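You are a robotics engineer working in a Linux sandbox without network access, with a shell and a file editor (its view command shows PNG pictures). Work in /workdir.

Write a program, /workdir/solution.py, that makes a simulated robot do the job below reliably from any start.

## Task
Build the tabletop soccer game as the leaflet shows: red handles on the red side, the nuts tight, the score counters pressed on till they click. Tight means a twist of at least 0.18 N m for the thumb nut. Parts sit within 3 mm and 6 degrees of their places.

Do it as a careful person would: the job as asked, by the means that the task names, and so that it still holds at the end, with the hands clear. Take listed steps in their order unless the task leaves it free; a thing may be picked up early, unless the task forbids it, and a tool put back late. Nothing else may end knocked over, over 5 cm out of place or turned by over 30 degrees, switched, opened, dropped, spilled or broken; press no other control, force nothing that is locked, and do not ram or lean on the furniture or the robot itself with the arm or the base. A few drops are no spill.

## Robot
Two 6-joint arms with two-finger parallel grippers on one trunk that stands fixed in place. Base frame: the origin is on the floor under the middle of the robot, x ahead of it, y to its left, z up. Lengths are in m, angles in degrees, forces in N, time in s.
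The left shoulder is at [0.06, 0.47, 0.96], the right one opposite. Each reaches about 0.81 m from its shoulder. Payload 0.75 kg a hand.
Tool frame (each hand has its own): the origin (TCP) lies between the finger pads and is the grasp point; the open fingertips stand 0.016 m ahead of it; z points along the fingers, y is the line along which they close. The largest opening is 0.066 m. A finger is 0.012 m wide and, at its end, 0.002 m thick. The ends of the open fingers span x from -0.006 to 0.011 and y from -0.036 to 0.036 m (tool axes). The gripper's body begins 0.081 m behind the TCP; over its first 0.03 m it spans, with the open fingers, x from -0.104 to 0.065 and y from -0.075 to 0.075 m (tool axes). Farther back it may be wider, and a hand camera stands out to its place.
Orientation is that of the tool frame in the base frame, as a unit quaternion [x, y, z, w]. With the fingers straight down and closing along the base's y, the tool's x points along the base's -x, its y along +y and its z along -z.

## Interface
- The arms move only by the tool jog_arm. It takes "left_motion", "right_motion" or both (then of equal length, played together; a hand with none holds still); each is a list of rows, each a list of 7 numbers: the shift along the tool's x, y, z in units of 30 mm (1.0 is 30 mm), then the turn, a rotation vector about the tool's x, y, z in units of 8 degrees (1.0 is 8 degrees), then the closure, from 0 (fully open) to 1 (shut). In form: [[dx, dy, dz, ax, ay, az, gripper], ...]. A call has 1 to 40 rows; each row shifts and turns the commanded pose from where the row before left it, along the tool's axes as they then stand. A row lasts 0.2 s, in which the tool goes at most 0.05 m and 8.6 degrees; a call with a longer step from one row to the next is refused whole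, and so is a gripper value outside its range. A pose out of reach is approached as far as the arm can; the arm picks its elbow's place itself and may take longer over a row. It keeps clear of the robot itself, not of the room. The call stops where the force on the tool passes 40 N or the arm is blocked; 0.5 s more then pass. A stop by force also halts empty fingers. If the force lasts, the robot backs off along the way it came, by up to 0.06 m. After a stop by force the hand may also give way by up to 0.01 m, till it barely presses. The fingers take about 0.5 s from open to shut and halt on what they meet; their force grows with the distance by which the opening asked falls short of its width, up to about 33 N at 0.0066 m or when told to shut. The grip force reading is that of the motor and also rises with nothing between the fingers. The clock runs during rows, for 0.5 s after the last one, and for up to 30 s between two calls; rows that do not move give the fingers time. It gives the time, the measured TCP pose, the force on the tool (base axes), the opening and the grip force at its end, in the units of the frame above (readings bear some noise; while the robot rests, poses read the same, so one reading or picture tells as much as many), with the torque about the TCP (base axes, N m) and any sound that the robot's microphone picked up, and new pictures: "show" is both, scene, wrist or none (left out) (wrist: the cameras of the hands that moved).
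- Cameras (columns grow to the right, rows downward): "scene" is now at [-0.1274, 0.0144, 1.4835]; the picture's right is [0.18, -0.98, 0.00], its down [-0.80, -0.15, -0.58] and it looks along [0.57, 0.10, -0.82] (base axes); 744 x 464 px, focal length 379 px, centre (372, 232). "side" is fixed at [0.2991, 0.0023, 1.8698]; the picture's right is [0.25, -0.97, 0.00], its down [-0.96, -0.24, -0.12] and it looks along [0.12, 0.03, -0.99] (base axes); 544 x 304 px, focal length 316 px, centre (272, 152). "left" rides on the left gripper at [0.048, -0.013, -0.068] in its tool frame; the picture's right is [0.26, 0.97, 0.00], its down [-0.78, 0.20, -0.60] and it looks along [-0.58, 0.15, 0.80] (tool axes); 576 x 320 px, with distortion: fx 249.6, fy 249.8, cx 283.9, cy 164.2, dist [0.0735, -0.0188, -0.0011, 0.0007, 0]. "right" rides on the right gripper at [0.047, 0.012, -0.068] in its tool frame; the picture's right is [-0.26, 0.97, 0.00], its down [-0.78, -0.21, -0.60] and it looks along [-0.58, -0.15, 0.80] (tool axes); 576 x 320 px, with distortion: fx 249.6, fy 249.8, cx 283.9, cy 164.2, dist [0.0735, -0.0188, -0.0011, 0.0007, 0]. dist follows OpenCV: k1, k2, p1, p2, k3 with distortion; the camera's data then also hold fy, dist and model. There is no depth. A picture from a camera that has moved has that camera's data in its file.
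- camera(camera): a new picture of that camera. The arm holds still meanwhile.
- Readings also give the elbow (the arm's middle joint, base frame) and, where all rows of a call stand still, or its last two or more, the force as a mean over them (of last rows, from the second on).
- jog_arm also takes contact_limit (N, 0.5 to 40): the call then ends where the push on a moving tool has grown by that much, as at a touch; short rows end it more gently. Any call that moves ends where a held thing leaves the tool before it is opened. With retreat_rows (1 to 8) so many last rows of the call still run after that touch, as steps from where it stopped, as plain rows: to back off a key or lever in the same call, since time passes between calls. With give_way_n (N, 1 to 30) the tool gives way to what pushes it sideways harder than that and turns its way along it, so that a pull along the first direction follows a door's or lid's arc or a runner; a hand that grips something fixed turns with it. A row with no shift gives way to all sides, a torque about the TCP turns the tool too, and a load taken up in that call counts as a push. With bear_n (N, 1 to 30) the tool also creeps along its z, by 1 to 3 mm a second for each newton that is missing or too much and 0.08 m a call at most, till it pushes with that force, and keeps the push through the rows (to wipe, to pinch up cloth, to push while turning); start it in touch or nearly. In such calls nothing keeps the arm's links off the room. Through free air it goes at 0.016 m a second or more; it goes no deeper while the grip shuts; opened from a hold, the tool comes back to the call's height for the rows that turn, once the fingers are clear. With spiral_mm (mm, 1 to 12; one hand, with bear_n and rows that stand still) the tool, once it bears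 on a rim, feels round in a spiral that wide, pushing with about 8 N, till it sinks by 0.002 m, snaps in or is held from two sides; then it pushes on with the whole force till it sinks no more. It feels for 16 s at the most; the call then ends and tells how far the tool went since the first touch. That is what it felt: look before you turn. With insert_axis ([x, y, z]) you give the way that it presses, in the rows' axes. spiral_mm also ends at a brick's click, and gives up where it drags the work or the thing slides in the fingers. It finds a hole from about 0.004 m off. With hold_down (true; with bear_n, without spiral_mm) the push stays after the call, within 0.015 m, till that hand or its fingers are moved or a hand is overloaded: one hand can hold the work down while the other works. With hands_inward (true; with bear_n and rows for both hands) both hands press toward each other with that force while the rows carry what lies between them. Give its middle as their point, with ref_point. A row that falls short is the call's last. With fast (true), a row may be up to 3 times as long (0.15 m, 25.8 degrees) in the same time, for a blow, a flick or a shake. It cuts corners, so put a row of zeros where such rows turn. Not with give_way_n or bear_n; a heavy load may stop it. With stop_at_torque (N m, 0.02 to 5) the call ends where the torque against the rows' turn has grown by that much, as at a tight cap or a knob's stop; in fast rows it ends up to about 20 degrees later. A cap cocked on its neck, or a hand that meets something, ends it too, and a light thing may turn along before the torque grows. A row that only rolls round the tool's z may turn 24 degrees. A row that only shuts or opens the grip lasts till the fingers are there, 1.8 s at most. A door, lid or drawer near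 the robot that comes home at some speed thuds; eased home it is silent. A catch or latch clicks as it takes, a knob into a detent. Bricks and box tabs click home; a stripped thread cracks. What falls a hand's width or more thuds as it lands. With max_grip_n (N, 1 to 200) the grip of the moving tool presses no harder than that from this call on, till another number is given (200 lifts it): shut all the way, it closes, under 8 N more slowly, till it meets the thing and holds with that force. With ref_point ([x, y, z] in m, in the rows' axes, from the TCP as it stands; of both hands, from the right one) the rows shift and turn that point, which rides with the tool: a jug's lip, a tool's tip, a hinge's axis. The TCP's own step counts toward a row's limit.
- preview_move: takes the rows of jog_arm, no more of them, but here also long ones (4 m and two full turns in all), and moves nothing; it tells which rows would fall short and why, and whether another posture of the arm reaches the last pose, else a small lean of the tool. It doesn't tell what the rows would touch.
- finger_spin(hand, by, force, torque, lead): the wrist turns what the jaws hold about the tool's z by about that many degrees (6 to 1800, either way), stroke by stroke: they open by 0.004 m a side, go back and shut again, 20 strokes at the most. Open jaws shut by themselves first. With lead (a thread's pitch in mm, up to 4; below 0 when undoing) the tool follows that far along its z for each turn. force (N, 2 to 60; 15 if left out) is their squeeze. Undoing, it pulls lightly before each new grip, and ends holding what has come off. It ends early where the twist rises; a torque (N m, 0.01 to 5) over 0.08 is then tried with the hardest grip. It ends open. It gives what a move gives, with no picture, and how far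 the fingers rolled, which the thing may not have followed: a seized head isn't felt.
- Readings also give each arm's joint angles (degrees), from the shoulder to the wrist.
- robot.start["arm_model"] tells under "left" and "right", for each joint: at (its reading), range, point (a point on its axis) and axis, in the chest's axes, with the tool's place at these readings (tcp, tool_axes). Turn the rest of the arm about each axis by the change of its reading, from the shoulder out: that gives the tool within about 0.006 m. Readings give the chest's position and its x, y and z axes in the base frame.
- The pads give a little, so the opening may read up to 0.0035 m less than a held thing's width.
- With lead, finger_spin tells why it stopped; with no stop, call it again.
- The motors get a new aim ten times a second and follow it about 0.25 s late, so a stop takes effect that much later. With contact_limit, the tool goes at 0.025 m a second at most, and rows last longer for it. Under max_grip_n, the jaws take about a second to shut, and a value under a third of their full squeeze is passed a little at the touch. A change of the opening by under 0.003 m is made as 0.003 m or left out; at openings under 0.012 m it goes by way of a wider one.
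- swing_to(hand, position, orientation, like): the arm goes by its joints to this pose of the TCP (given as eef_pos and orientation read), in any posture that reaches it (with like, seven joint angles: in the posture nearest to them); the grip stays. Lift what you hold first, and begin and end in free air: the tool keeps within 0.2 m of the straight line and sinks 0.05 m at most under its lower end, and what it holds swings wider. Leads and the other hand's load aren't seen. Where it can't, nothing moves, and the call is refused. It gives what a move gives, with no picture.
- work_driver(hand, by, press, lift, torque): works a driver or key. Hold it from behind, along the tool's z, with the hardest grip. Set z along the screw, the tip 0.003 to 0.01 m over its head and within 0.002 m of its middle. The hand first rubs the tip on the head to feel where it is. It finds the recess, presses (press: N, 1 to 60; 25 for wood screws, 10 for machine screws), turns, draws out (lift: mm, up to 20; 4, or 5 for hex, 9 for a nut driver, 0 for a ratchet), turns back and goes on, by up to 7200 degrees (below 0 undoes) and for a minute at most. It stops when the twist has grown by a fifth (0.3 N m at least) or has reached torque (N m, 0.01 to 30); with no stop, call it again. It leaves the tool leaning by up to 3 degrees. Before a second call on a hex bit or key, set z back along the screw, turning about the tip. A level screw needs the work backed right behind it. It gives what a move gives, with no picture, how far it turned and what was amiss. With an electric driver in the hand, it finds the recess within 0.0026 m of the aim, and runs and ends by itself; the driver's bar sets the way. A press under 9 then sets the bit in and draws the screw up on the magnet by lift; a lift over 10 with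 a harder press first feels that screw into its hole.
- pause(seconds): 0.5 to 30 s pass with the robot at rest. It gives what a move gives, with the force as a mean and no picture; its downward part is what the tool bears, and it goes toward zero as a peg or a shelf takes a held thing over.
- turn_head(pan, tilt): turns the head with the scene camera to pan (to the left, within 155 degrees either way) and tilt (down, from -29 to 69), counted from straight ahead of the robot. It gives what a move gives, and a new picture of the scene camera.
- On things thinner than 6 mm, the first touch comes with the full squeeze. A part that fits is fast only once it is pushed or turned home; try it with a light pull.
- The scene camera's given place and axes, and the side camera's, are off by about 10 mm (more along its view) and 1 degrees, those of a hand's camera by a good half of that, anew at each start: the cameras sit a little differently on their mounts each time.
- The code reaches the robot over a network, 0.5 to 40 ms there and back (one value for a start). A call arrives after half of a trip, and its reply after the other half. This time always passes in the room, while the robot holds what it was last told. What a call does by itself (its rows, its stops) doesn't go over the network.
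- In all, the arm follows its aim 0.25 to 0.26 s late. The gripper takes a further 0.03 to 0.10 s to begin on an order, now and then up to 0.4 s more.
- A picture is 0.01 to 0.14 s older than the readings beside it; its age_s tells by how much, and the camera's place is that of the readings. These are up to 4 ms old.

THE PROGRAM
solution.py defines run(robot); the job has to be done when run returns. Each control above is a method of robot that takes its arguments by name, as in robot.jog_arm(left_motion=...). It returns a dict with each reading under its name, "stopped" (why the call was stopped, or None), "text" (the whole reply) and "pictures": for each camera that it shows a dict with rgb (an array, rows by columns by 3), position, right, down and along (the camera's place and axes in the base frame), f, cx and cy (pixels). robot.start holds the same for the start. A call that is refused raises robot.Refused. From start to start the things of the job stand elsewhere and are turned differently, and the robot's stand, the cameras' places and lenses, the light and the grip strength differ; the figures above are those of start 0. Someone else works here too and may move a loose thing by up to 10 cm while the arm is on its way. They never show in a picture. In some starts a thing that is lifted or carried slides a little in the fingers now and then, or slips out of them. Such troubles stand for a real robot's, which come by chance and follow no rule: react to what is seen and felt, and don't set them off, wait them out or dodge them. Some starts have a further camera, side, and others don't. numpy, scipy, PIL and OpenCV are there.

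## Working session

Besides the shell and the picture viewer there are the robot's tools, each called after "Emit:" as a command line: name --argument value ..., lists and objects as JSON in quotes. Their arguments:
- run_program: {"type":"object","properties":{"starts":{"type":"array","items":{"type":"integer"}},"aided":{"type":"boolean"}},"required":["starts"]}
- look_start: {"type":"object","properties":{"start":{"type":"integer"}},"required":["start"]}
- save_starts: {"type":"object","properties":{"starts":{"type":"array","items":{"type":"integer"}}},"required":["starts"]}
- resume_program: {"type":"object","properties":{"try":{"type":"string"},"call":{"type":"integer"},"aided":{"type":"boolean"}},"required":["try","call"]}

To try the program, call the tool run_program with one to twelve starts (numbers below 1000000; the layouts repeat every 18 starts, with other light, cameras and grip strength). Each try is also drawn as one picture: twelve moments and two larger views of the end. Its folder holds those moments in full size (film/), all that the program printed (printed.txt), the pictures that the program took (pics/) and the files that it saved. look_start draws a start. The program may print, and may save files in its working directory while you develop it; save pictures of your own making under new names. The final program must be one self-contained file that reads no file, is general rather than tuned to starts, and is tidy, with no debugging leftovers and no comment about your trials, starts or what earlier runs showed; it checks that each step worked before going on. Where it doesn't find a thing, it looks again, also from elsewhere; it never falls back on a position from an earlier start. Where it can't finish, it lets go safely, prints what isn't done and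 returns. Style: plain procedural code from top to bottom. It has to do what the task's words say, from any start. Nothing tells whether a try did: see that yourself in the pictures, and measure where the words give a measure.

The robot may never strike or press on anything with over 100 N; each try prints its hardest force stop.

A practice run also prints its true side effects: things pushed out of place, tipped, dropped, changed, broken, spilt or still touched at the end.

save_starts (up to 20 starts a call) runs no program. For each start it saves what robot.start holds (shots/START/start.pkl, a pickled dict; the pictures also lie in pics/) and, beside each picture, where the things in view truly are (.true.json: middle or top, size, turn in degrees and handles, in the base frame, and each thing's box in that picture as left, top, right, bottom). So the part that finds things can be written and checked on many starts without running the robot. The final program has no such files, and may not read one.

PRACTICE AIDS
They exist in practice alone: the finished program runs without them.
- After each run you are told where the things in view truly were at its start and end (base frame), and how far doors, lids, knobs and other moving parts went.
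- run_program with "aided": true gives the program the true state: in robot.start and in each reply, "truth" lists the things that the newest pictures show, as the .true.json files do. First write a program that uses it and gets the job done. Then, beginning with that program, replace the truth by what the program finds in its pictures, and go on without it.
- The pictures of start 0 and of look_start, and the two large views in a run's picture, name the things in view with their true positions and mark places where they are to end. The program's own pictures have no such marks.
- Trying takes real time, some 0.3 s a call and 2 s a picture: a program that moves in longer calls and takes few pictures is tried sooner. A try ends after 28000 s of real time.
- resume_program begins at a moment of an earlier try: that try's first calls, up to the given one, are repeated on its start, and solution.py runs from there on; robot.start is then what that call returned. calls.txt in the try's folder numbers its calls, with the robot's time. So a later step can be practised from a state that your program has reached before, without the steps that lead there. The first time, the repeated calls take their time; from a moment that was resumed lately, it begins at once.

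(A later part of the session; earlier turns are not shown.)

```bash
cd /workdir; cat src/c_vision.py src/d_parts.py
```

```text
# ---------------------------------------------------------------- pictures

def view_of(picture):
    """A picture without distortion, with its camera's matrix K and given pose T."""
    K = np.array([[picture["f"], 0, picture["cx"]], [0, picture.get("fy", picture["f"]), picture["cy"]], [0, 0, 1.0]])
    rgb = picture["rgb"].astype(np.float32)
    hidden = np.zeros(rgb.shape[:2], bool)
    if "dist" in picture:
        u, v = cv2.initUndistortRectifyMap(K, np.array(picture["dist"]), None, K, rgb.shape[1::-1], cv2.CV_32F)
        rgb = cv2.remap(rgb, u, v, cv2.INTER_CUBIC, borderMode=cv2.BORDER_REPLICATE).clip(0, 255)
        hidden = (u < 2) | (v < 2) | (u > rgb.shape[1] - 3) | (v > rgb.shape[0] - 3)
    hidden[:2] = hidden[-2:] = hidden[:, :2] = hidden[:, -2:] = True
    left, _, right = np.linalg.svd(np.c_[picture["right"], picture["down"], picture["along"]])
    return dict(K=K, rgb=rgb, hidden=hidden, T=pose(picture["position"], left @ right), white=np.ones(3), layers={})


def project(view, points):
    """Pixels of points in the camera's frame."""
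    K = view["K"]
    return points[..., :2] / np.maximum(points[..., 2:], 1e-3) * K[[0, 1], [0, 1]] + K[:2, 2]


def rays_of(view, pixels):
    K, pixels = view["K"], np.asarray(pixels, float)
    return np.concatenate([(pixels - K[:2, 2]) / K[[0, 1], [0, 1]], np.ones(pixels.shape[:-1] + (1,))], -1)


def on_plane(view, pixels, z):
    """Where the pixels' rays meet the level plane at height z."""
    d = rays_of(view, pixels) @ view["T"][:3, :3].T
    return view["T"][:3, 3] + d * (z - view["T"][2, 3]) / np.minimum(d[..., 2:], -1e-3)


def at_pixels(image, pixels, *layer):
    u = np.clip(pixels[..., 0] + 0.5, 0, image.shape[-1] - 1).astype(int)
    v = np.clip(pixels[..., 1] + 0.5, 0, image.shape[-2] - 1).astype(int)
    return image[layer + (v, u)]


def between_pixels(image, pixels):
    pixels = pixels.astype(np.float32)
    return cv2.remap(image, pixels[..., 0], pixels[..., 1], cv2.INTER_LINEAR, borderMode=cv2.BORDER_REPLICATE)


def white_of(views):
    """A camera's colour cast, from the grey table top."""
    greys = [np.ones((20, 3))]
    for view in views:
        rgb = cv2.blur(view["rgb"], (5, 5))[::4, ::4]
        spots = on_plane(view, np.mgrid[:view["rgb"].shape[0]:4, :view["rgb"].shape[1]:4][::-1].transpose(1, 2, 0), TABLE)
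        top = rgb.max(2)
        grey = (top > 70) & (top < 245) & (rgb.min(2) > 0.72 * top) & ~view["hidden"][::4, ::4]
        grey &= (np.abs(spots[..., 0] - 0.55) < 0.25) & (np.abs(spots[..., 1]) < 0.6)
        greys.append(rgb[grey] / rgb[grey].mean(1, keepdims=True))
    return np.median(np.vstack(greys), 0)


def colour_maps(view):
    """For each of COLOURS, how much each pixel looks like it (0 to 1)."""
    rgb = cv2.GaussianBlur(view["rgb"], (0, 0), 0.6) / view["white"].astype(np.float32) / 255 + 0.01
    hue, sat, value = cv2.split(cv2.cvtColor(rgb, cv2.COLOR_RGB2HSV))
    hue = (hue + 60) % 360 - 60

    def band(a, b, c, d):
        return ramp(hue, a, b) * ramp(hue, d, c) * ramp(value, 0.06, 0.14)

    return [band(-30, -15, 8, 15) * ramp(sat, 0.35, 0.55),
            band(185, 200, 235, 255) * ramp(sat, 0.25, 0.42),
            band(35, 41, 60, 70) * ramp(sat, 0.52, 0.66),
            band(65, 85, 150, 170) * ramp(sat, 0.2, 0.38),
            band(8, 14, 27, 33) * ramp(sat, 0.4, 0.55),
            band(22, 29, 46, 56) * ramp(sat, 0.2, 0.32) * ramp(sat, 0.7, 0.58),
            band(15, 28, 60, 75) * ramp(sat, 0.04, 0.1) * ramp(sat, 0.38, 0.26) * ramp(value, 0.22, 0.38),
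            ramp(value, 0.42, 0.22) * ramp(sat * value, 0.11, 0.05),
            np.zeros_like(hue)]


def layers(view, blur):
    """The colour maps and the edge strength in eight directions (0 to 255), smeared over about `blur` pixels."""
    if 0 not in view["layers"]:
        smooth = cv2.GaussianBlur(np.sqrt(view["rgb"] + 10), (0, 0), 0.7)
        gx, gy = cv2.Sobel(smooth, -1, 1, 0) / 8, cv2.Sobel(smooth, -1, 0, 1) / 8
        xx, yy, xy = (gx * gx).sum(2), (gy * gy).sum(2), (gx * gy).sum(2)
        strength = ramp(np.sqrt(xx + yy), 0.12, 0.6)
        angle = np.arctan2(2 * xy, xx - yy) / 2
        maps = colour_maps(view) + [strength * np.cos(angle - k * np.pi / 8) ** 8 for k in range(8)]
        view["layers"][0] = [(255 * layer).astype(np.uint8) for layer in maps]
    if blur not in view["layers"]:
        shown = ~view["hidden"]
        gains = [1] * len(COLOURS) + [0.75 + 0.5 * blur] * 8
        view["layers"][blur] = np.array([cv2.convertScaleAbs(cv2.GaussianBlur(layer * shown, (0, 0), blur), alpha=gain) * shown
                                         for layer, gain in zip(view["layers"][0], gains)])
    return view["layers"][blur]


def shade(view, mask, points, value, nearest=0.008):
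    """Paints the convex shape of points (camera frame) into a mask, as far as it lies before the lens."""
    front, back = points[points[:, 2] > nearest, None], points[points[:, 2] <= nearest]
    if len(front):
        cuts = front + (back - front) * (front[..., 2:] - nearest) / (front - back)[..., 2:]
        pixels = project(view, np.vstack([front[:, 0], cuts.reshape(-1, 3)]))
        cv2.fillConvexPoly(mask, cv2.convexHull(np.rint(pixels).astype(np.int32)), value)


def in_sight(view, points, blockers):
    """Which points (camera frame) lie in the open picture and behind none of the blockers (solid, pose in the camera)."""
    clear = (points[:, 2] > 0.02) & ~at_pixels(view["hidden"], project(view, points))
    for model, C in blockers:
        if clear.any():
            clear[clear] = cast(model, C, points[clear] / points[clear, 2:])[0] > points[clear, 2] - 1.5 * MM
    return clear


def outline(view, model, C, blockers=(), most=500):
    """The solid's visible edge points: places (its own frame), normals in the picture, and the colours on both sides."""
    sight = model["p"] - inverse(C)[:3, 3]
    front1, front2 = (model["n1"] * sight).sum(1) < 0, (model["n2"] * sight).sum(1) < 0
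    crease = (model["n1"] * model["n2"]).sum(1) < 0.75
    chosen = np.flatnonzero((front1 != front2) | (front1 & crease))
    chosen = chosen[in_sight(view, apply(C, model["p"][chosen]), ())]
    if len(chosen) > 2 * most:
        chosen = chosen[np.linspace(0, len(chosen) - 1, 2 * most).astype(int)]
    points = apply(C, model["p"][chosen])
    pixels = project(view, points)
    along = project(view, points + model["tangent"][chosen] @ C[:3, :3].T * 1e-4) - pixels
    normals = np.c_[-along[:, 1], along[:, 0]] / (length(along)[:, None] + 1e-12)
    depth1, colour1, face1 = cast(model, C, rays_of(view, pixels - 0.25 * normals))
    depth2, colour2, face2 = cast(model, C, rays_of(view, pixels + 0.25 * normals))
    real = np.abs(np.minimum(depth1, depth2) - points[:, 2]) < MM + 0.006 * points[:, 2]
    real &= (colour1 != colour2) | ((face1 * face2).sum(1) < 0.75)
    real[real] = in_sight(view, points[real], blockers)
    p, tangent, n1, n2, radius = (model[key][chosen[real]] for key in ("p", "tangent", "n1", "n2", "radius"))
    outward = np.cross(tangent, sight[chosen[real]])
    outward = np.where((front1 != front2)[chosen[real], None], outward * (outward * (n1 + n2)).sum(1, keepdims=True), n1 + n2)
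    inset = outward / (length(outward)[:, None] + 1e-15) - (n1 + n2) / (1 + (n1 * n2).sum(1, keepdims=True).clip(0, 1))
    return p + radius * inset, normals[real], colour1[real], colour2[real]


def template(view, model, C, blockers=(), most=150):
    """Points of the solid (its own frame) with the layer that each should show, and weights."""
    places, normals, colour1, colour2 = outline(view, model, C, blockers, most)
    if len(places) < 8:
        return None
    points = apply(C, places)
    pixels = project(view, points)
    low, high = pixels.min(0), pixels.max(0)
    spots = rays_of(view, low + (high - low) * (np.arange(2 * most)[:, None] * [0.7548777, 0.5698403] % 1))
    depth, colour, _ = cast(model, C, spots)
    inner = (colour >= 0) & (colour != COLOURS.index("other"))
    spots, colour = spots[inner] * depth[inner, None], colour[inner]
    inner = in_sight(view, spots, blockers)
    spots, colour = spots[inner], colour[inner]
    border = colour1 != colour2
    direction = np.round(np.arctan2(normals[:, 1], normals[:, 0]) / (np.pi / 8)).astype(int) % 8
    edge_weight = np.where(border, 1, 0.4)
    parts = [(points, len(COLOURS) + direction, 0.5 * edge_weight / edge_weight.sum()),
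             (spots, colour, np.full(len(spots), 0.3 / max(len(spots), 1)))]
    share = 0.2 / max(((colour1 >= 0) & border).sum() + ((colour2 >= 0) & border).sum(), 1)
    for own, side in ((colour1, -1), (colour2, 1)):
        k = border & (own >= 0)
        for sign in (1, -1):
            beside = rays_of(view, pixels[k] + 1.5 * side * sign * normals[k]) * points[k, 2:]
            parts.append((beside, own[k], np.full(k.sum(), sign * share)))
    points, layer, weight = (np.concatenate(column) for column in zip(*parts))
    return apply(inverse(C), points), layer, weight


def rating(view, pattern, poses, blur):
    """How well the template fits at each pose (in the camera): about 0.8 for a clean match, 0.2 for none."""
    places, layer, weight = pattern
    stack = layers(view, blur)
    _, rows, columns = stack.shape
    lenses = ((view["K"] + [[0, 0, 0.5], [0, 0, 0.5], [0, 0, 0]]) @ poses[:, :3]).astype(np.float32)
    points = np.vstack([places.T, np.ones(len(places))]).astype(np.float32)
    fits = []
    for part in np.array_split(lenses, len(lenses) // 200 + 1):
        depth = np.maximum(part[:, 2] @ points, 1e-3)
        u = (part[:, 0] @ points / depth).clip(0, columns - 1).astype(np.int32)
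        v = (part[:, 1] @ points / depth).clip(0, rows - 1).astype(np.int32)
        fits.append(stack.take(v * columns + u + (layer * rows * columns).astype(np.int32)) @ weight.astype(np.float32))
    return np.concatenate(fits) / 255


def search(view, model, T, spread, blockers=(), tries=500, rounds=2):
    """The best matching pose near T; the matrix `spread` turns unit noise into nudges."""
    eye = inverse(view["T"])
    blockers = [(m, eye @ B) for m, B in blockers]
    random = np.random.default_rng(0)
    middle, cover, best = np.zeros(6), np.eye(6), 0.0
    scale = view["K"][0, 0] * MM / max((eye @ T)[2, 3], 0.05)
    blurs = [b for b in (8, 4, 2) if b <= 0.6 * scale * spread[0, 0]] + [1]
    for blur in blurs:
        pattern = template(view, model, eye @ nudged(T, spread @ middle), blockers)
        if pattern is None:
            return T, 0.0
        for _ in range(rounds):
            x = middle + random.standard_normal((tries, 6)) @ np.linalg.cholesky(cover).T
            x[0] = middle
            fit = rating(view, pattern, eye @ nudged(T, x @ spread.T), blur)
            top = np.argsort(0.002 * (x * x).sum(1) - fit)[:tries // 20]
            middle, best = x[top[0]], fit[top[0]]
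            cover = 1.3 * (x[top] - middle).T @ (x[top] - middle) / len(top) + 0.1 * cover
    return nudged(T, spread @ middle), best


def nearest_edges(view, pixels, normals, colour1, colour2, reach):
    """How far along its normal the picture's edge lies from each pixel, and how clear it is."""
    steps = np.arange(-reach - 1.5, reach + 1.51, 0.5)
    lines = pixels[:, None] + steps[:, None] * normals[:, None]
    sideways = np.c_[normals[:, 1], -normals[:, 0]][:, None]
    profile = sum(between_pixels(view["rgb"], lines + k * sideways) for k in (-1, 0, 1)) / 3
    change = length(profile[:, 4:] - profile[:, :-4])
    stack, steps = layers(view, 1), steps[2:-2]
    agreement = 0
    for colour, sign in ((colour1, -1), (colour2, 1)):
        shown = at_pixels(stack, lines, colour[:, None]) / 255 * ((colour >= 0) & (colour1 != colour2))[:, None]
        agreement = agreement + sign * (shown[:, 4:] - shown[:, :-4])
    peak = (change > np.roll(change, 1, 1)) & (change >= np.roll(change, -1, 1)) & (change > 8)
    peak[:, [0, -1]] = False
    peak &= ~at_pixels(view["hidden"], lines[:, 2:-2])
    merit = peak * np.sqrt(np.minimum(change, 80)) * np.exp(1.5 * agreement - (steps / reach) ** 2)
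    row, best = np.arange(len(pixels)), merit.argmax(1).clip(1, len(steps) - 2)
    a, b, c = change[row, best - 1], change[row, best], change[row, best + 1]
    offset = steps[best] + 0.25 * (a - c) / np.minimum(a - 2 * b + c, -1e-6)
    return offset, np.where(merit.max(1) > 0, np.minimum(b / 30, 1), 0)


def edge_terms(view, model, T, blockers, reach):
    """Edge offsets (pixels), their weights and how they change with a nudge of T."""
    eye = inverse(view["T"])
    places, normals, colour1, colour2 = outline(view, model, eye @ T, [(m, eye @ B) for m, B in blockers])
    if not len(places):
        return np.zeros((0, 6)), np.zeros(0), np.zeros(0)
    points = apply(eye @ T, places)
    pixels = project(view, points)
    offset, weight = nearest_edges(view, pixels, normals, colour1, colour2, reach)
    pull = np.c_[normals, -(normals * points[:, :2]).sum(1) / points[:, 2]] * view["K"][0, 0] / points[:, 2:]
    pull = pull @ eye[:3, :3]
    _, cell, crowd = np.unique((pixels // 6) @ [1, 4096], return_inverse=True, return_counts=True)
    weight = weight * np.where(colour1 == colour2, 0.5, 1) / crowd[cell]
    return np.c_[pull * MM, np.cross(places @ T[:3, :3].T, pull) * DEG], offset, weight


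def refine(views, model, T, spread, blockers=(), expected=None, reaches=(3, 2, 1.5, 1.5)):
    """Fits the solid's edges to the pictures. Gives the pose, the share of edges met and the pose's information matrix."""
    expected = T if expected is None else expected
    prior = np.linalg.inv(spread @ spread.T)
    for reach in reaches:
        J, offset, clarity = (np.concatenate(c) for c in zip(*[edge_terms(v, model, T, blockers, reach) for v in views]))
        if len(offset) < 8:
            return T, 0.0, prior
        x, back = np.zeros(6), nudge_between(T, expected)
        for width in (reach, 0.6 * reach, 0.4 * reach, 0.4 * reach):
            weight = 2 * clarity / (1 + ((offset - J @ x) / width) ** 2) ** 2
            information = J.T @ (J * weight[:, None]) + prior
            x = np.linalg.solve(information, J.T @ (weight * offset) + prior @ back)
        met = np.mean((np.abs(offset - J @ x) < 0.8) & (clarity > 0))
        T = nudged(T, x)
    return T, met, information


# ---------------------------------------------------------------- the parts of the game (mm)

STUDS = np.array([[x, y, 80] for x in (-125, 125) for y in (-81, 81)]) * MM
BOX_RIM = np.array([[x, y, 0] for x in np.linspace(-167, 167, 23) for y in np.linspace(-87, 87, 13) if abs(x) == 167 or abs(y) == 87]) * MM


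def bead(radius, half_length, axis, at):
    return lathe([(half_length * np.sin(a), radius * np.cos(a)) for a in np.array([-70, -25, 25, 70]) * DEG], axis, at, 10)


def box_solid():
    """+x is the blue end and +y the blue side."""
    pieces = [("brown", block(-167, 167, -87, 87, 0, 10)), ("green", block(-125, 125, -75, 75, 9, 10.05)),
              ("other", block(-0.8, 0.8, -75, 75, 9, 10.1))]
    for s, colour in ((1, "blue"), (-1, "red")):
        pieces += [("other", block(s * 87.5, s * 125, -35, 35, 9, 10.1)), (colour, block(s * 89, s * 123.5, -33.5, 33.5, 9, 10.15)),
                   (colour, block(-133, 133, s * 76, s * 87.1, 18, 40.5)), ("yellow", block(-137, 137, s * 75, s * 87, 10, 52))]
        cuts = [-137, -95, -32, 32, 95, 137]
        for k in range(5):
            left, right = k > 0, k < 4
            a, b = cuts[k] + 4.6 * left, cuts[k + 1] - 4.6 * right
            side = [(a, 51), (a, 62), (a + 3 * left, 68), (b - 3 * right, 68), (b, 62), (b, 51)]
            pieces.append(("yellow", prism(side, 1, s * 75, s * 87)))
        for t in (1, -1):
            pieces += [("yellow", block(s * a, s * b, t * c, t * d, 10, 68))
                       for a, b, c, d in ((125, 137, 41, 76), (125, 128.6, 36, 42), (133.4, 137, 36, 42))]
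            pieces.append(("other", lathe([(67, 2.9), (87.6, 2.9), (89, 2.1)], at=(s * 125, t * 81, 0), sides=12)))
    return solid(pieces)


def goal_solid(colour):
    """Open toward -x, with a tongue on each side and two pegs on its roof."""
    pieces = [(colour, block(0, 38, -35, 35, 58, 64)), (colour, block(35, 38, -35, 35, 0, 63)),
              ("other", block(34.8, 37, -31, 31, 0.05, 58))]
    for s in (1, -1):
        pieces += [(colour, block(0, 38, s * 31, s * 35, 0, 63)), (colour, block(4, 8, s * 34, s * 40, 0, 58)),
                   (colour, lathe([(63, 3), (70.5, 3), (71, 2.5)], at=(19, s * 17, 0), sides=12))]
    return solid(pieces, rounding=1)


def rod_solid(colour, players):
    """The shaft lies along y, with the handle at -y."""
    pieces = [("black", lathe([(-109, 4), (111, 4)], 1, sides=12)),
              (colour, lathe([(-108, 9.6), (-142, 10.3), (-151, 8.8), (-154, 5.8)], 1, sides=12))]
    pieces += [("black", lathe([(y - 4, 7), (y + 4, 7)], 1, sides=12)) for y in (-55, 55)]
    for y in players:
        pieces += [("other", bead(6, 6, 2, (0, y, 14))), (colour, block(-5.5, 5.5, y - 8, y + 8, -10, 9)),
                   ("other", block(-5.3, 5.3, y - 7.9, y + 7.9, -21, -9)), (colour, block(-2.7, 2.7, y - 4.5, y + 4.5, -34, -20)),
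                   ("black", block(-4, 4, y - 6.5, y + 6.5, -42, -33))]
    return solid(pieces)


def rail_solid():
    return solid([("brown", block(-139, 139, -10, 10, 0, 12))]
                 + [("other", lathe([(-0.05, 3.9), (12.05, 3.9)], at=(x, 0, 0), sides=12)) for x in (-125, 125)], rounding=0.8)


def nut_solid():
    return solid([("black", lathe([(4, 13.4), (15, 13.4)])), ("black", lathe([(0, 8), (5, 8)], sides=12)),
                  ("other", lathe([(-0.05, 3.4), (15.05, 3.4)], sides=12))], rounding=0.8)


def counter_solid(colour):
    pieces = [("cream", block(-8, 8, -30, 30, 0, 9))] + [(colour, bead(7.3, 4.2, 1, (0, k * 9.2, 20))) for k in range(-2, 3)]
    for s in (1, -1):
        pieces += [("cream", block(-8, 8, s * 26, s * 30, 8, 28)), ("other", lathe([(-0.05, 3.6), (9.05, 3.6)], at=(0, s * 17, 0), sides=10))]
    return solid(pieces)


def board_solid():
    return solid([("tan", block(-130, 130, -165, 165, 0, 8))] + [("tan", block(25, 125, y - 5, y + 5, 7, 16)) for y in (-75, 75)], 4)


def rack_solid():
    return solid([("tan", block(-115, 115, -150, 150, 0, 8))] + [("tan", block(-108, 108, y - 5, y + 5, 7, 64)) for y in (-71, 89)], 4)


def finger_section(z, width):
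    """The corners of one finger's cross-section at this place along the tool, with the fingers `width` apart."""
    k = (16 - z) / 36
    return np.array([[x, width / MM / 2 + y, z] for x in (-2.5 - 12.4 * k, 7.5 + 7.5 * k) for y in (3.45 * k, min(1.5 + 15.8 * k, 42))])


def finger_pieces(width, back):
    return [("black", np.vstack([finger_section(16, width), finger_section(back, width)]) * [1, s, 1]) for s in (1, -1)]


def resting(model, turns):
    """The poses in which the solid, turned in these ways, lies on the plane z = 0."""
    return [shift(z=-apply(R, np.vstack(model["corners"]))[:, 2].min()) @ R for R in turns]


THINGS = {}


def add_thing(name, kind, model, colour, anchor, grain, rests):
    """A thing shows `colour` at its point `anchor`, and is searched for on a grid of `grain` mm. T is its pose, once seen.
    It is `checked` once a hand's camera has seen it there, `fast` when tight or clicked home, and `fitted` when its step is done."""
    corners = np.vstack(model["corners"])
    THINGS[name] = dict(name=name, kind=kind, model=model, colour=COLOURS.index(colour), anchor=np.array(anchor) * MM, grain=grain,
                        rests=rests, corners=corners, middle=(corners.min(0) + corners.max(0)) / 2, T=None,
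                        checked=False, fast=False, fitted=False, misses=0, asides=0, facing=0.15 * UP * (kind == "nut"))


def list_things():
    THINGS.clear()
    level = np.eye(4)
    add_thing("box", "box", box_solid(), "green", (0, 0, 10), 12, [level])
    add_thing("board", "tray", board_solid(), "tan", (0, 0, 8), 14, [level])
    add_thing("rack", "tray", rack_solid(), "tan", (0, -110, 8), 14, [level])
    for colour in ("red", "blue"):
        model = goal_solid(colour)
        add_thing(colour + " goal", "goal", model, colour, (19, 0, 61), 6,
                  resting(model, [level, turn("y", 90), turn("y", -90), turn("x", 86), turn("x", -86)]))
    for role, players in (("striker", (-30, 30)), ("keeper", (0,))):
        for colour in ("red", "blue"):
            model = rod_solid(colour, players)
            add_thing("%s %s rod" % (colour, role), "rod", model, colour, (0, -130, 0), 6,
                      [shift(z=50 * MM)] + resting(model, [turn("x", 14), turn("y", 90), turn("y", -90)]))
    for number in (1, 2):
        model = rail_solid()
        add_thing("rail %d" % number, "rail", model, "brown", (0, 0, 6), 6, resting(model, [level, turn("x", 90)]))
    for colour in ("red", "blue"):
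        model = counter_solid(colour)
        add_thing(colour + " counter", "counter", model, colour, (0, 0, 20), 4, resting(model, [level, turn("y", 90), turn("y", 180)]))
    for number in (1, 2, 3, 4):
        model = nut_solid()
        add_thing("nut %d" % number, "nut", model, "black", (0, 0, 9), 4, resting(model, [turn("y", a) for a in (0, 22, 42, 90, 180)]))


def middle_of(thing, T=None):
    return apply(thing["T"] if T is None else T, thing["middle"])


def levelled(T):
    return shift(*T[:2, 3], TABLE) @ turn("z", yaw_of(T))


def distance_from_box(poses, points):
    """For each pose of the box and each point: how far the point lies beside the box."""
    return length(np.maximum(np.abs(apply(inverse(poses), points)) - BOX_RIM.max(0), 0)[..., :2])


def others(*but):
    """The things whose places on the table are known."""
    return [thing for thing in THINGS.values() if thing["T"] is not None and not any(thing is b for b in but)]


def is_fixture(thing):
    return thing["fitted"] or thing["kind"] in ("box", "tray")


def fixtures(*but):
    return [thing for thing in others(*but) if is_fixture(thing)]


def loose(*but):
    return [thing for thing in others(*but) if not is_fixture(thing)]


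def place(thing, T):
    """Notes a new pose of the thing (None: it is lost). What is fitted to the box goes along with it."""
    thing["T"] = T
    if thing["kind"] == "box":
        if T is not None:
            STATE["blue end"] = T[:3, 0]
        for part in THINGS.values():
            if part["fitted"]:
                part["T"] = None if T is None else T @ part["seat"]


def blockers(things):
    return [(thing["model"], thing["T"]) for thing in things]


def doubt(thing, T, mm):
    """A spread for the thing's pose (a matrix): shifts, and turns about its own axes, that move it by about `mm`."""
    radii = np.array([length(np.delete(thing["corners"] - thing["middle"], k, 1)).max() for k in range(3)])
    spread = np.eye(6) * mm
    most = dict(nut=(20, 20, 0.1), rail=(4, 20, 20)).get(thing["kind"], 20)
    spread[3:, 3:] = T[:3, :3] * np.minimum(mm * MM / radii / DEG, most)
    return spread


# ---------------------------------------------------------------- a map of heights over the table

CELL = 2 * MM
MAP_CORNER, MAP_SIZE = np.array([0.1, -0.8]), (400, 850)


def cells_of(points):
    index = np.rint((points[..., :2] - MAP_CORNER) / CELL).astype(int)
    return index[..., 0].clip(0, MAP_SIZE[0] - 1), index[..., 1].clip(0, MAP_SIZE[1] - 1)


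def heights_of(things):
    heights = np.full(MAP_SIZE, TABLE, np.float32)
    for thing in things:
        if thing.get("mapped") is not thing["T"]:
            i, j = cells_of(apply(thing["T"], thing["corners"]))
            patch = np.s_[i.min():i.max() + 1, j.min():j.max() + 1]
            spots = MAP_CORNER + CELL * np.moveaxis(np.mgrid[patch], 0, -1)
            above = np.r_[middle_of(thing)[:2], TABLE + 20]
            rays = np.c_[(spots.reshape(-1, 2) - above[:2]) / 20, -np.ones(spots[..., 0].size)]
            depth = np.concatenate([cast(thing["model"], shift(*-above) @ thing["T"], part)[0] for part in np.array_split(rays, len(rays) // 2000 + 1)])
            thing.update(mapped=thing["T"], patch=patch, top=(above[2] - depth).reshape(spots.shape[:2]))
        heights[thing["patch"]] = np.maximum(heights[thing["patch"]], thing["top"])
    return heights


def widened(heights, mm):
    size = 2 * round(mm * MM / CELL) + 1
    return cv2.dilate(heights, cv2.getStructuringElement(cv2.MORPH_ELLIPSE, (size, size)))
```

```bash
cd /workdir; cat src/e_seeing.py
```

```text
# ---------------------------------------------------------------- finding things

TABLE_RIM = 12 * MM
LEAST_FIT = dict(box=0.4, tray=0.45, goal=0.52, rod=0.3, rail=0.45, counter=0.33, nut=0.43)  # in the head's camera
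LEAST_SCORE = dict(box=1.05, tray=0.9, goal=1.2, rod=1.0, rail=1.2, counter=1.0, nut=1.36)   # in a hand's camera
FACES = dict(goal=(0, "z"), nut=(2, "x"))  # the axis that tells the part's front, and that of the half turn which reverses it


def nearest_blur(pixels):
    return min((1, 2, 4, 8), key=lambda blur: abs(np.log(blur / pixels)))


def without_others(view, thing):
    """The view with blanks for the other loose things, and for whatever has the thing's colour on the fixed ones."""
    blank = np.zeros(view["hidden"].shape, np.uint8)
    for other in fixtures(thing) + loose(thing):
        for colour, corners in zip(other["model"]["colours"], other["model"]["corners"]):
            if other["kind"] != "tray" or thing["kind"] == "tray":
                shade(view, blank, apply(inverse(view["T"]) @ other["T"], corners), int(colour == thing["colour"] or not is_fixture(other)))
    layers(view, 1)
    return dict(view, hidden=view["hidden"] | (blank > 0), layers={0: view["layers"][0]})


def guesses(view, thing, spots):
    """Rough poses at which the thing might rest with its anchor over one of the spots, best first."""
    eye, grain = inverse(view["T"]), thing["grain"] * MM
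    hiding = [(other["model"], eye @ other["T"]) for other in fixtures(thing)]
    distance = np.median(apply(eye, spots)[:, 2])
    blur = nearest_blur(0.7 * grain * view["K"][0, 0] / distance)
    coloured = layers(view, blur)[thing["colour"]]
    if thing["kind"] == "tray":
        coloured = cv2.dilate(coloured, np.ones((6 * blur, 6 * blur)))
    found = []
    for rank, rest in enumerate(thing["rests"]):
        anchor = apply(rest, thing["anchor"])
        seeds = spots + UP * anchor[2]
        seeds = seeds[at_pixels(coloured, project(view, apply(eye, seeds))) > 64]
        seeds = seeds[in_sight(view, apply(eye, seeds + UP * 3 * MM), hiding if thing["kind"] != "tray" else ())]
        radius = length(apply(rest, thing["corners"])[:, :2] - anchor[:2]).max()
        count = int(np.ceil(30 * DEG * radius / (1.5 * grain)))
        fine_turns = (np.arange(count) - (count - 1) / 2) * 30 / count
        regions = np.floor(seeds[:, :2] / (0.3 * distance)) @ [1, 1000]
        for region in np.unique(regions):
            group = seeds[regions == region]
            for yaw in [0] if thing["kind"] == "nut" and abs(rest[2, 2]) > 0.99 else range(0, 360, 30):
                about = turn("z", yaw) @ shift(*-anchor) @ rest
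                pattern = template(view, thing["model"], eye @ pose(group.mean(0)) @ about, most=50)
                if pattern is not None:
                    poses = (pose(group)[:, None] @ turn("z", fine_turns) @ about).reshape(-1, 4, 4)
                    fit = rating(view, pattern, eye @ poses, blur)
                    found.append((fit.max(), poses[fit.argmax()], 0.03 * (rank > 0)))
    return [(T, handicap) for _, T, handicap in sorted(found, key=lambda item: item[2] - item[0])]


def find(view, thing, near=None, within=0.04):
    """Poses at which the thing fits the picture, anywhere on the table or near a point, each with its fit; the best first."""
    grain, eye = thing["grain"] * MM, inverse(view["T"])
    spots = np.mgrid[STATE["front"]:STATE["front"] + 0.5:grain, STATE["right"] + 0.03:STATE["left"] - 0.03:grain, :1].reshape(3, -1).T
    spots[:, 2] = heights_of(fixtures(thing))[cells_of(spots)]
    if near is not None:
        spots = spots[length((spots - near)[:, :2]) < within]
    spots = spots[in_sight(view, apply(eye, spots + UP * 0.02), ())]
    if not len(spots):
        return []
    view = without_others(view, thing)
    tried, found = [], []
    for T, handicap in guesses(view, thing, spots):
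        outline_points = apply(T, thing["corners"])
        if len(tried) < 8 and all(np.abs(outline_points - before).max() > 2.5 * grain for before in tried):
            tried.append(outline_points)
            spread = doubt(thing, T, 0.7 * thing["grain"])
            spread[2] *= min(1, 0.2 / (view["T"][2, 3] - TABLE))
            T, fit = search(view, thing["model"], T, spread, blockers(fixtures(thing)), tries=300)
            found.append((T, fit - handicap))
    found.sort(key=lambda item: -item[1])
    if thing["kind"] == "box" and found and found[0][1] > 0:
        T, fit = found[0]
        ends = [T, T @ turn("z", 180)]
        found = [(max(ends, key=lambda T: T[:3, 0] @ STATE["blue end"] if "blue end" in STATE else match(view, thing["model"], T, (), 1500)), fit)]
    return found


def match(view, model, T, hiding, most=400):
    """How well the solid at T fits the picture."""
    eye = inverse(view["T"])
    pattern = template(view, model, eye @ T, [(m, eye @ B) for m, B in hiding], most)
    return 0.0 if pattern is None else float(rating(view, pattern, (eye @ T)[None], 1)[0])


def nut_signs(view, thing, T):
    """More evidence for a nut at T. Its top may gleam pale round the dark bore.
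    A shadow may pass for a nut that is seen edge on, or that reaches into the table."""
    if thing["kind"] != "nut":
        return 0.0
    C, rings = inverse(view["T"]) @ T, np.array([lathe([(z, 0), (z, 6.5)], sides=8) for z in (0, 15)]) * MM
    rgb = between_pixels(view["rgb"], project(view, apply(C, rings)))
    gleam = ramp((rgb[:, 8:].min((1, 2)) - rgb[:, 0].max(1)).max(), 15, 50)
    edge_on = ramp(abs(C[:3, 2] @ C[:3, 3]) / length(C[:3, 3]), 0.45, 0.2)
    return 0.22 * gleam - 0.15 * edge_on - ramp(TABLE - apply(T, thing["corners"])[:, 2].min(), 4 * MM, 24 * MM)


def measure(view, thing, T, spread, hiding, widths=(0.6, 1, 1, 1, 1.5, 2, 3)):
    """The thing's pose near T by a close picture, and a score: the fit plus the share of its edges that are met."""
    model, random, results = thing["model"], np.random.default_rng(0), []
    for width in (0, *widths):
        wider = spread * max(width, 1)
        start = search(view, model, nudged(T, 0.6 * width * spread @ random.standard_normal(6)), wider, hiding)[0] if width else T
        found, met, _ = refine([view], model, start, wider, hiding, expected=T)
        score, surprise = match(view, model, found, hiding) + met, length(np.linalg.solve(spread, nudge_between(T, found)))
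        score += nut_signs(view, thing, found)
        results.append((score - 0.02 * surprise, found, score))
    return max(results, key=lambda result: result[0])[1:]


def least_score(thing):
    """What a close picture has to score. The bar sinks for a thing that keeps being missed."""
    return LEAST_SCORE[thing["kind"]] - 0.04 * min(thing["misses"], 5)


def sample_points(thing, T):
    marks = thing["model"]["p"]
    return apply(T, marks[np.linspace(0, len(marks) - 1, 24).astype(int)])


def share_shown(view, thing, T):
    """The share of the thing at T that the picture shows from near enough."""
    eye = inverse(view["T"])
    points = apply(eye, sample_points(thing, T))
    hiding = [(other["model"], eye @ other["T"]) for other in others(thing) if thing["kind"] not in ("box", "tray")]
    return np.mean(in_sight(view, points, hiding) & (length(points) < 0.3 + length(thing["corners"] - thing["middle"]).max()))


def is_another(view, thing, T):
    """Whether what is seen at T is rather another part of the same kind."""
    for other in THINGS.values():
        if other is not thing and other["kind"] == thing["kind"] and other["colour"] == thing["colour"]:
            if other["checked"] and other["T"] is not None and length(middle_of(other) - middle_of(thing, T)) < 0.013:
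                return True
            if thing["kind"] == "rod" and match(view, other["model"], T, ()) > match(view, thing["model"], T, ()) + 0.03:
                return True
    return False


def way_round(view, thing, T, score):
    """A goal that is turned round, or a nut upside down, looks much the same, so the pictures' votes on that are added up.
    Gives the likelier of the two poses and its score."""
    if thing["kind"] not in FACES or score < least_score(thing) - 0.25:
        return T, score
    face, axis = FACES[thing["kind"]]
    twin = T @ pose(thing["anchor"]) @ turn(axis, 180) @ pose(-thing["anchor"])
    twin, twin_score = measure(view, thing, twin, doubt(thing, twin, 2), blockers(others(thing)), (1,))
    vote = score - nut_signs(view, thing, T) - twin_score + nut_signs(view, thing, twin)
    facing = thing["facing"] + vote * T[:3, face]
    thing["facing"] = facing * min(1, 0.2 / (length(facing) + 1e-9))
    if abs(score - twin_score) < 0.1 or facing @ T[:3, face] < 0: print("    way round", thing["name"], round(score, 2), round(twin_score, 2), facing @ T[:3, face] >= 0)  # DEV
    return (T, score) if facing @ T[:3, face] >= 0 else (twin, twin_score)


def recognise(view, thing, near, within):
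    """Measures the thing where it was, or else searches the close picture round a point. Notes it if it is there; gives the score."""
    hiding, results = blockers(others(thing)), [(None, 0.0)]
    enough = 0.25 if is_fixture(thing) else 0.6

    def consider(T, mm, widths):
        spread = doubt(thing, T, mm)
        if is_fixture(thing):
            T, spread = levelled(T), np.diag([mm, mm, 1, 0.3, 0.3, 0.3 * mm])
        T, score = measure(view, thing, T, spread, hiding, widths)
        if not is_another(view, thing, T):
            results.append((T, score * ramp(share_shown(view, thing, T), 0, enough)))

    if thing["T"] is not None:
        consider(thing["T"], 2 if thing["checked"] else 5, (1, 2))
    if results[-1][1] < least_score(thing) + (0.1 if thing["checked"] else 0.3 if thing["kind"] == "box" else 9):
        if thing["kind"] == "tray" and thing["T"] is not None:
            consider(thing["T"] @ turn("z", 180), 5, (1, 2))
        else:
            for T, _ in find(view, thing, near, within):
                consider(T, 2, (1,))
        if thing["kind"] == "rod" and THINGS["box"]["T"] is not None:
            T = THINGS["box"]["T"] @ seats_of(thing)[0]
            if length((apply(T, thing["anchor"]) - near)[:2]) < within:
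                consider(T, 5, (1, 2))
    T, score = max(results, key=lambda result: result[1])
    if thing["kind"] == "nut" and not thing["fast"] and -0.35 < score - least_score(thing) < 0.1:
        for yaw in range(0, 360, 60):
            consider(pose(middle_of(thing, T)) @ turn("z", yaw) @ turn("y", 35) @ pose(-thing["middle"]), 2, (1,))
    T, score = way_round(view, thing, *max(results, key=lambda result: result[1]))
    if thing["kind"] == "nut" and thing["checked"] and T is not None and length(middle_of(thing, T) - middle_of(thing)) < 5 * MM:
        score += 0.12
    if score > least_score(thing):
        if not thing["checked"] or length(middle_of(thing, T) - middle_of(thing)) > 0.005: print("    seen", thing["name"], round(score, 2), show(T), "" if thing["T"] is None else ((middle_of(thing, T) - middle_of(thing)) / MM).round())  # DEV
        place(thing, T)
        thing["checked"] = True
    return score


def forget(thing):
    if thing["T"] is not None: print("    forget", thing["name"], show(thing["T"]))  # DEV
    place(thing, None)
    thing["checked"] = False


def take_in(view, *but):
    """Brings what is known up to date with a close picture: things that it should show, and things that are missing."""
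    centre = on_plane(view, [view["K"][0, 2], 100], TABLE)
    for thing in THINGS.values():
        if thing["fitted"] or any(thing is other for other in but):
            continue
        if thing["T"] is not None and share_shown(view, thing, thing["T"]) > (0.3 if is_fixture(thing) else 0.7):
            score = recognise(view, thing, apply(thing["T"], thing["anchor"]), 0.035)
            if score < least_score(thing) - 0.25:
                thing["checked"] = False
                if not is_fixture(thing):
                    forget(thing)
        if thing["T"] is None:
            recognise(view, thing, centre, 0.18)


def find_table(view):
    """Notes the table's near and side edges, where the bright top gives way to the dark below."""
    spots = np.moveaxis(np.mgrid[0.1:0.7:2 * MM, -0.9:1.1:2 * MM, TABLE:TABLE + 1], 0, -1)[:, :, 0]
    grey = between_pixels(view["rgb"], project(view, apply(inverse(view["T"]), spots))).min(2)
    ahead = np.median(grey[:, 275:700], 1)
    front = np.argmax((ahead[10:] - ahead[:-10])[:190]) + 5
    across = np.median(grey[front + 10:front + 110], 0)
    rise = across[10:] - across[:-10]
    STATE.update(front=spots[front, 0, 0] + TABLE_RIM, right=spots[0, np.argmax(rise[:330]) + 5, 1],
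                 left=spots[0, np.argmin(rise[700:]) + 705, 1])


def scene_view():
    """A new picture of the head's camera, which stays aimed at the table."""
    view = view_of(STATE["robot"].camera(camera="scene")["pictures"]["scene"])
    view["T"] = STATE.get("head camera", view["T"])
    view["white"] = white_of([view])
    return view


def correct_head_camera(view):
    """Corrects the given pose of the head's camera by the box, whose pose the hands' cameras have measured."""
    box = THINGS["box"]
    spread = np.diag([8, 8, 8, 0.8, 0.8, 0.8])
    spread[:3, 3:] = np.cross(np.eye(3), box["T"][:3, 3] - view["T"][:3, 3]).T * 0.8 * DEG / MM
    seen, _ = (find(view, box, box["T"][:3, 3], 0.07) or [(box["T"], 0)])[0]
    seen, _ = search(view, box["model"], pose(seen[:3, 3], box["T"][:3, :3]), spread / 4)
    seen, _, _ = refine([view], box["model"], seen, spread, expected=box["T"])
    STATE["head camera"] = view["T"] = box["T"] @ inverse(seen) @ view["T"]


def survey(view, things):
    """Searches a picture of the whole table for these things."""
    for thing in things:
        forget(thing)
        for T, fit in find(view, thing)[:1]:
            if fit > LEAST_FIT[thing["kind"]]:
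                place(thing, levelled(T) if is_fixture(thing) else T)
```

```bash
cd /workdir; cat src/f_moving.py
```

```text
# ---------------------------------------------------------------- keeping clear of things

def gripper_points():
    """Points on the shut fingers (with the side that each opens to) and on the gripper's body."""
    sections = [finger_section(z, 0) for z in (16, 12, 7, 1, -6, -14, -23, -33, -45, -58, -70)]
    finger = np.vstack(sections + [(s[[0, 1]] + s[[2, 3]]) / 2 for s in sections[3:]])
    plate = [(x, y, z) for x in (-40, -20, 0, 20, 40) for y in range(-75, 76, 25) for z in (-81, -111, -141) if z == -81 or abs(x) == 40]
    motor = [(x, y, z) for x in (-104, -82, -60) for y in (-25, 0, 25) for z in (-83, -115, -145, -175)]
    camera = [(x, y, z) for x in (32, 48, 65) for y in (-30, -10, 10, 30) for z in (-60, -85, -110)]
    wrist = lathe([(-140, 45), (-175, 45), (-210, 45), (-245, 45)], sides=8)
    return (np.vstack([finger, finger * [1, -1, 1]]) * MM, np.repeat([[0, 1, 0], [0, -1, 0]], len(finger), 0),
            np.vstack([plate, motor, camera, wrist]) * MM)


FINGER_POINTS, FINGER_SIDES, BODY_POINTS = gripper_points()
DECK_EDGE = np.array([0.182, 0, 0.865])
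OVER_PARTS = TABLE + 0.075


def obstacles(*but):
    """Height maps with three widths of margin. The widest also holds the robot's own deck and the leaflet at the back."""
    heights = heights_of(others(*but))
    wide = widened(heights, 12)
    wide[cells_of(np.array([STATE["front"] + 0.44, 0]))[0]:] = TABLE + 0.32
    wide[:cells_of(DECK_EDGE)[0]] = DECK_EDGE[2]
    return widened(heights, 2), widened(heights, 6), wide


def gap(heights, tools, points):
    """How high the lowest of the points stays over the map, for each tool pose."""
    gaps = [np.zeros(0)]
    for part in np.array_split(tools, len(tools) // 400 + 1):
        spots = apply(part, points)
        gaps.append((spots[..., 2] - heights[cells_of(spots)]).min(-1))
    return np.concatenate(gaps)


def fingers_at(width):
    return FINGER_POINTS + FINGER_SIDES * width / 2


def held_pose(hand):
    return tool_pose(hand) @ ARMS[hand]["grip"]


def letdown_cost(tools):
    """Makes poses dear that are close to one at which something has gone wrong."""
    cost = np.zeros(len(tools))
    for T in STATE["letdowns"]:
        cost += 2 * (length(tools[:, :3, 3] - T[:3, 3]) < 0.04) * ((tools[:, :3, :3] * T[:3, :3]).sum((1, 2)) > 2.8)
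    return cost


def travel(hand, T):
    """Takes the tool to T: up as far as is needed, across by the joints, and down. Loads go low, empty hands high."""
    regain_aim(hand)
    arm, here, wide = ARMS[hand], tool_pose(hand), obstacles()[2]
    points = np.vstack([BODY_POINTS, fingers_at(opening(hand))])
    if arm["holds"] is None:
        wide = np.maximum(wide, OVER_PARTS)
    else:
        points = np.vstack([points, apply(arm["grip"], arm["holds"]["model"]["p"][::12])])
    routes = []
    for level in np.arange(min(here[2, 3], T[2, 3]), max(here[2, 3], T[2, 3], 1.0) + 0.01, 0.01):
        A, B = raised(here, max(level - here[2, 3], 0)), raised(T, max(level - T[2, 3], 0))
        across = sweep(hand, A, B)
        routes.append((min(gap(wide, arm_pose(hand, sweep(hand, A, B, 3)), points).min(), 0.018), -level, A, across, B))
    _, _, A, across, B = max(routes, key=lambda route: route[:2])
    arm["bound for"] = T
    follow({hand: np.vstack([joints_for(hand, line(here, A, 0.02)), across - arm["offsets"], joints_for(hand, line(B, T, 0.02))])})


def park(hand):
    """Moves the hand out of the way of the other hand and of the scene camera."""
    spot = shift(0.3, 0.5 * SIDE[hand], 1.05) @ pointing(0, 0)
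    if length(tool_pose(hand)[:3, 3] - spot[:3, 3]) > 0.03:
        travel(hand, spot)


def other_hand(hand):
    return HANDS[hand == "left"]


# ---------------------------------------------------------------- looking with the hands' cameras

def hide_fingers(view, mount, width):
    mask = np.zeros(view["hidden"].shape, np.uint8)
    for _, corners in finger_pieces(width, -50):
        shade(view, mask, apply(inverse(mount), corners * MM), 1)
    return view["hidden"] | (cv2.dilate(mask, np.ones((7, 7))) > 0)


def wrist_picture(hand):
    """A new picture of the hand's camera, with the joint readings that belong to it."""
    command({hand: [ARMS[hand]["aim"]]}, show="wrist")
    view = view_of(STATE["reply"]["pictures"][hand])
    view["joints"] = read_joints(hand)
    return view


def wrist_view(hand):
    arm, view = ARMS[hand], wrist_picture(hand)
    view["tool"] = arm_pose(hand, view["joints"] + arm["offsets"])
    view.update(T=view["tool"] @ arm["mount"], white=arm["white"], hidden=hide_fingers(view, arm["mount"], opening(hand)))
    return view


def viewpoints(hand, target, points, distances, but=()):
    """Tool poses whose camera has the target beside the fingers, with a cost that grows where the points don't show."""
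    arm = ARMS[hand]
    heading, tilt, roll, distance = (g.ravel() for g in np.meshgrid(range(0, 360, 30), (0, 15, 30, 45), range(0, 360, 30), distances))
    R = pointing(heading, tilt, roll)
    ray = rays_of(arm["lens"], [arm["lens"]["K"][0, 2], 70])
    spot = apply(arm["mount"], distance[:, None] * ray / length(ray))
    tools = pose(target - (R[:, :3, :3] @ spot[..., None])[..., 0]) @ R
    cost = 2 * strain(hand, tools) + 4 * distance + letdown_cost(tools)
    usable = np.isfinite(cost) & ((tilt > 0) | (heading == 0))
    usable[usable] = gap(np.maximum(obstacles()[2], OVER_PARTS), tools[usable], np.vstack([BODY_POINTS, fingers_at(OPEN)])) > 0.02
    tools, cost = tools[usable], cost[usable]
    if not len(tools):
        return np.eye(4)[None], np.array([np.inf])
    cameras = tools @ arm["mount"]
    sight = cameras[:, None, :3, 3] - points
    steps = points[:, None] + sight[:, :, None] * np.linspace(0.04, 0.6, 20)[:, None]
    unseen = (heights_of(others(*but))[cells_of(steps)] > steps[..., 2]).any(-1)
    unseen |= at_pixels(hide_fingers(arm["lens"], arm["mount"], OPEN), project(arm["lens"], apply(inverse(cameras), points)))
    slope = np.arccos(sight[..., 2].mean(1) / length(sight.mean(1))) / DEG
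    way = np.abs(arm_joints(hand, tools) - read_joints(hand)).max(1)
    return tools, cost + 5 * unseen.mean(1) + ((slope - 22) / 25) ** 2 + way / 500


def look_at(points, distance, but=()):
    """A picture of the points, from about this far, by the hand that sees them best."""
    options = {hand: viewpoints(hand, points.mean(0), points, distance + np.array([0, 0.04, 0.08]), but) for hand in HANDS}
    hand = min(HANDS, key=lambda hand: options[hand][1].min())
    tools, cost = options[hand]
    if not np.isfinite(cost.min()):
        return None
    park(other_hand(hand))
    travel(hand, tools[cost.argmin()])
    set_opening(hand, OPEN)
    return wrist_view(hand)


def look_for(thing):
    """Takes a close look at where the thing was last seen, and more from elsewhere until it is sure. True if it is found."""
    for attempt, within in enumerate((0.035, 0.14, 0.035)):
        near, size = apply(thing["T"], thing["anchor"]), length(thing["corners"] - thing["middle"]).max()
        view = look_at(sample_points(thing, thing["T"]), 0.16 + 0.5 * size + 0.4 * (within - 0.035), [thing])
        if view is None:
            break
        score = recognise(view, thing, near, within)
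        print("look", thing["name"], round(score, 2), show(thing["T"]))  # DEV
        take_in(view, thing)
        keep(view, "look " + thing["name"], [(t, t["T"]) for t in others()])  # DEV
        found = score > least_score(thing)
        sure = length(apply(thing["T"], thing["anchor"]) - near) < 0.025 and (thing["kind"] != "goal" or length(thing["facing"]) > 0.1)
        if found and (sure or attempt == 2):
            return True
        if not found and attempt:
            break
        thing["checked"] = False
        STATE["letdowns"].append(view["tool"])
    forget(thing)
    return False


def locate(thing):
    """Finds the thing with a hand's camera: where it was, where the head's camera sees it, or anywhere on the table."""
    last = middle_of(thing) if thing["T"] is not None else np.array([STATE["front"] + 0.2, -0.25, TABLE])
    if thing["T"] is not None and look_for(thing):
        return True
    for hand in HANDS:
        park(hand)
    survey(scene_view(), [thing])
    if thing["T"] is not None and look_for(thing):
        return True
    thing["misses"] += 1
    spots = np.mgrid[0.06:0.4:0.15, STATE["right"] + 0.12:STATE["left"] - 0.08:0.17, :1].reshape(3, -1).T + [STATE["front"], 0, TABLE]
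    for spot in sorted(spots, key=lambda spot: length(spot - last)):
        view = look_at(spot + block(-60, 60, -70, 70, 15, 16) * MM, 0.22)
        if view is not None:
            take_in(view)
            keep(view, "sweep " + thing["name"], [(t, t["T"]) for t in others()])  # DEV
            if thing["T"] is not None and look_for(thing):
                return True
    return False


# ---------------------------------------------------------------- calibration: joint offsets and camera mounts

def adjust(sightings, finger_poses):
    """Finds the joints' offsets, the cameras' mounts and the box's pose that agree best with what the cameras saw."""
    box, start = THINGS["box"], THINGS["box"]["T"]

    def unpack(x):
        arms = {hand: (y[:6], nudged(ARMS[hand]["given mount"], y[6:])) for hand, y in zip(HANDS, (x[:12], x[12:24]))}
        return arms, nudged(shift(*start[:2, 3], TABLE) @ turn("z", yaw_of(start)), [x[24], x[25], 0, 0, 0, x[26]])

    def misses(x):
        arms, B = unpack(x)
        return np.array([nudge_between(B, arm_pose(hand, q + arms[hand][0]) @ arms[hand][1] @ C) for hand, q, C in sightings])

    def residuals(x):
        fingers = [nudge_between(np.eye(4), unpack(x)[0][hand][1] @ C) / [0.2, 0.2, 0.5, 0.4, 0.4, 0.1] for hand, C in finger_poses.items()]
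        usual = np.tile([2] * 6 + [10] * 3 + [0.7] * 3, 2)
        return np.r_[(misses(x) / [0.7, 0.7, 0.7, 0.2, 0.2, 0.15]).ravel(), np.ravel(fingers), x[:24] / usual, x[24:] / 50]

    x = least_squares(residuals, np.zeros(27), loss="soft_l1", ftol=1e-4).x
    arms, box["T"] = unpack(x)
    for hand in HANDS:
        ARMS[hand]["offsets"], ARMS[hand]["mount"] = arms[hand]
    return length(misses(x)[:, :3])


def varied_views(hand, count=7):
    """Pictures of the box from postures that differ as much as they can."""
    box = THINGS["box"]
    tools, cost = viewpoints(hand, middle_of(box) + [0, 0.03 * SIDE[hand], 0], sample_points(box, box["T"]), (0.2, 0.25), [box])
    tools = tools[(cost < cost.min() + 2.5) & (tools[:, 2, 3] > TABLE + 0.15)]
    joints = arm_joints(hand, tools) / [15, 15, 25, 30, 25, 80]
    chosen = [length(joints - joints.mean(0)).argmin()]
    while len(chosen) < count:
        chosen.append(length(joints[:, None] - joints[chosen]).min(1).argmax())
    views = []
    for k in sorted(chosen, key=lambda k: joints[k, 5]):
        travel(hand, tools[k])
        views.append(wrist_picture(hand))
    park(hand)
    return views


def calibrate():
    """The readings are some degrees off. Pictures of the box and of the fingers show by how much. True if they agree."""
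    box, sightings, finger_poses, right_way_round = THINGS["box"], [], {}, 0
    fingers = solid(finger_pieces(OPEN, -20), 1)
    for hand in HANDS:
        arm, views = ARMS[hand], varied_views(hand)
        blend = dict(views[0], rgb=np.mean([view["rgb"] for view in views], 0), T=arm["given mount"], layers={})
        spread = np.diag([8, 8, 8, 0.6, 0.6, 0.6])
        T = refine([blend], fingers, search(blend, fingers, np.eye(4), spread, rounds=3)[0], spread, expected=np.eye(4))[0]
        finger_poses[hand] = inverse(blend["T"]) @ T
        arm["mount"] = inverse(finger_poses[hand])
        for view in views:
            view.update(T=arm_pose(hand, view["joints"] + arm["offsets"]) @ arm["mount"], hidden=hide_fingers(view, arm["mount"], OPEN))
        arm["white"] = white_of(views)
        while views:
            view = views.pop()
            view.update(T=arm_pose(hand, view["joints"] + arm["offsets"]) @ arm["mount"], white=arm["white"])
            spread = np.diag([15, 15, 8, 2, 2, 3])
            T, fit = search(view, box["model"], box["T"], spread, rounds=3)
            T, met, _ = refine([view], box["model"], T, spread)
            if fit > 0.5 and met > 0.6:
                sightings.append((hand, view["joints"], inverse(view["T"]) @ T))
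                misses = adjust(sightings, finger_poses)
                right_way_round += match(view, box["model"], T, (), 1500) - match(view, box["model"], T @ turn("z", 180), (), 1500)
    print("way round", right_way_round)  # DEV
    place(box, box["T"] @ turn("z", 180 * (right_way_round < 0)))
    return all(sum(miss < 2.5 for miss, sighting in zip(misses, sightings) if sighting[0] == hand) >= 5 for hand in HANDS) if sightings else False
```

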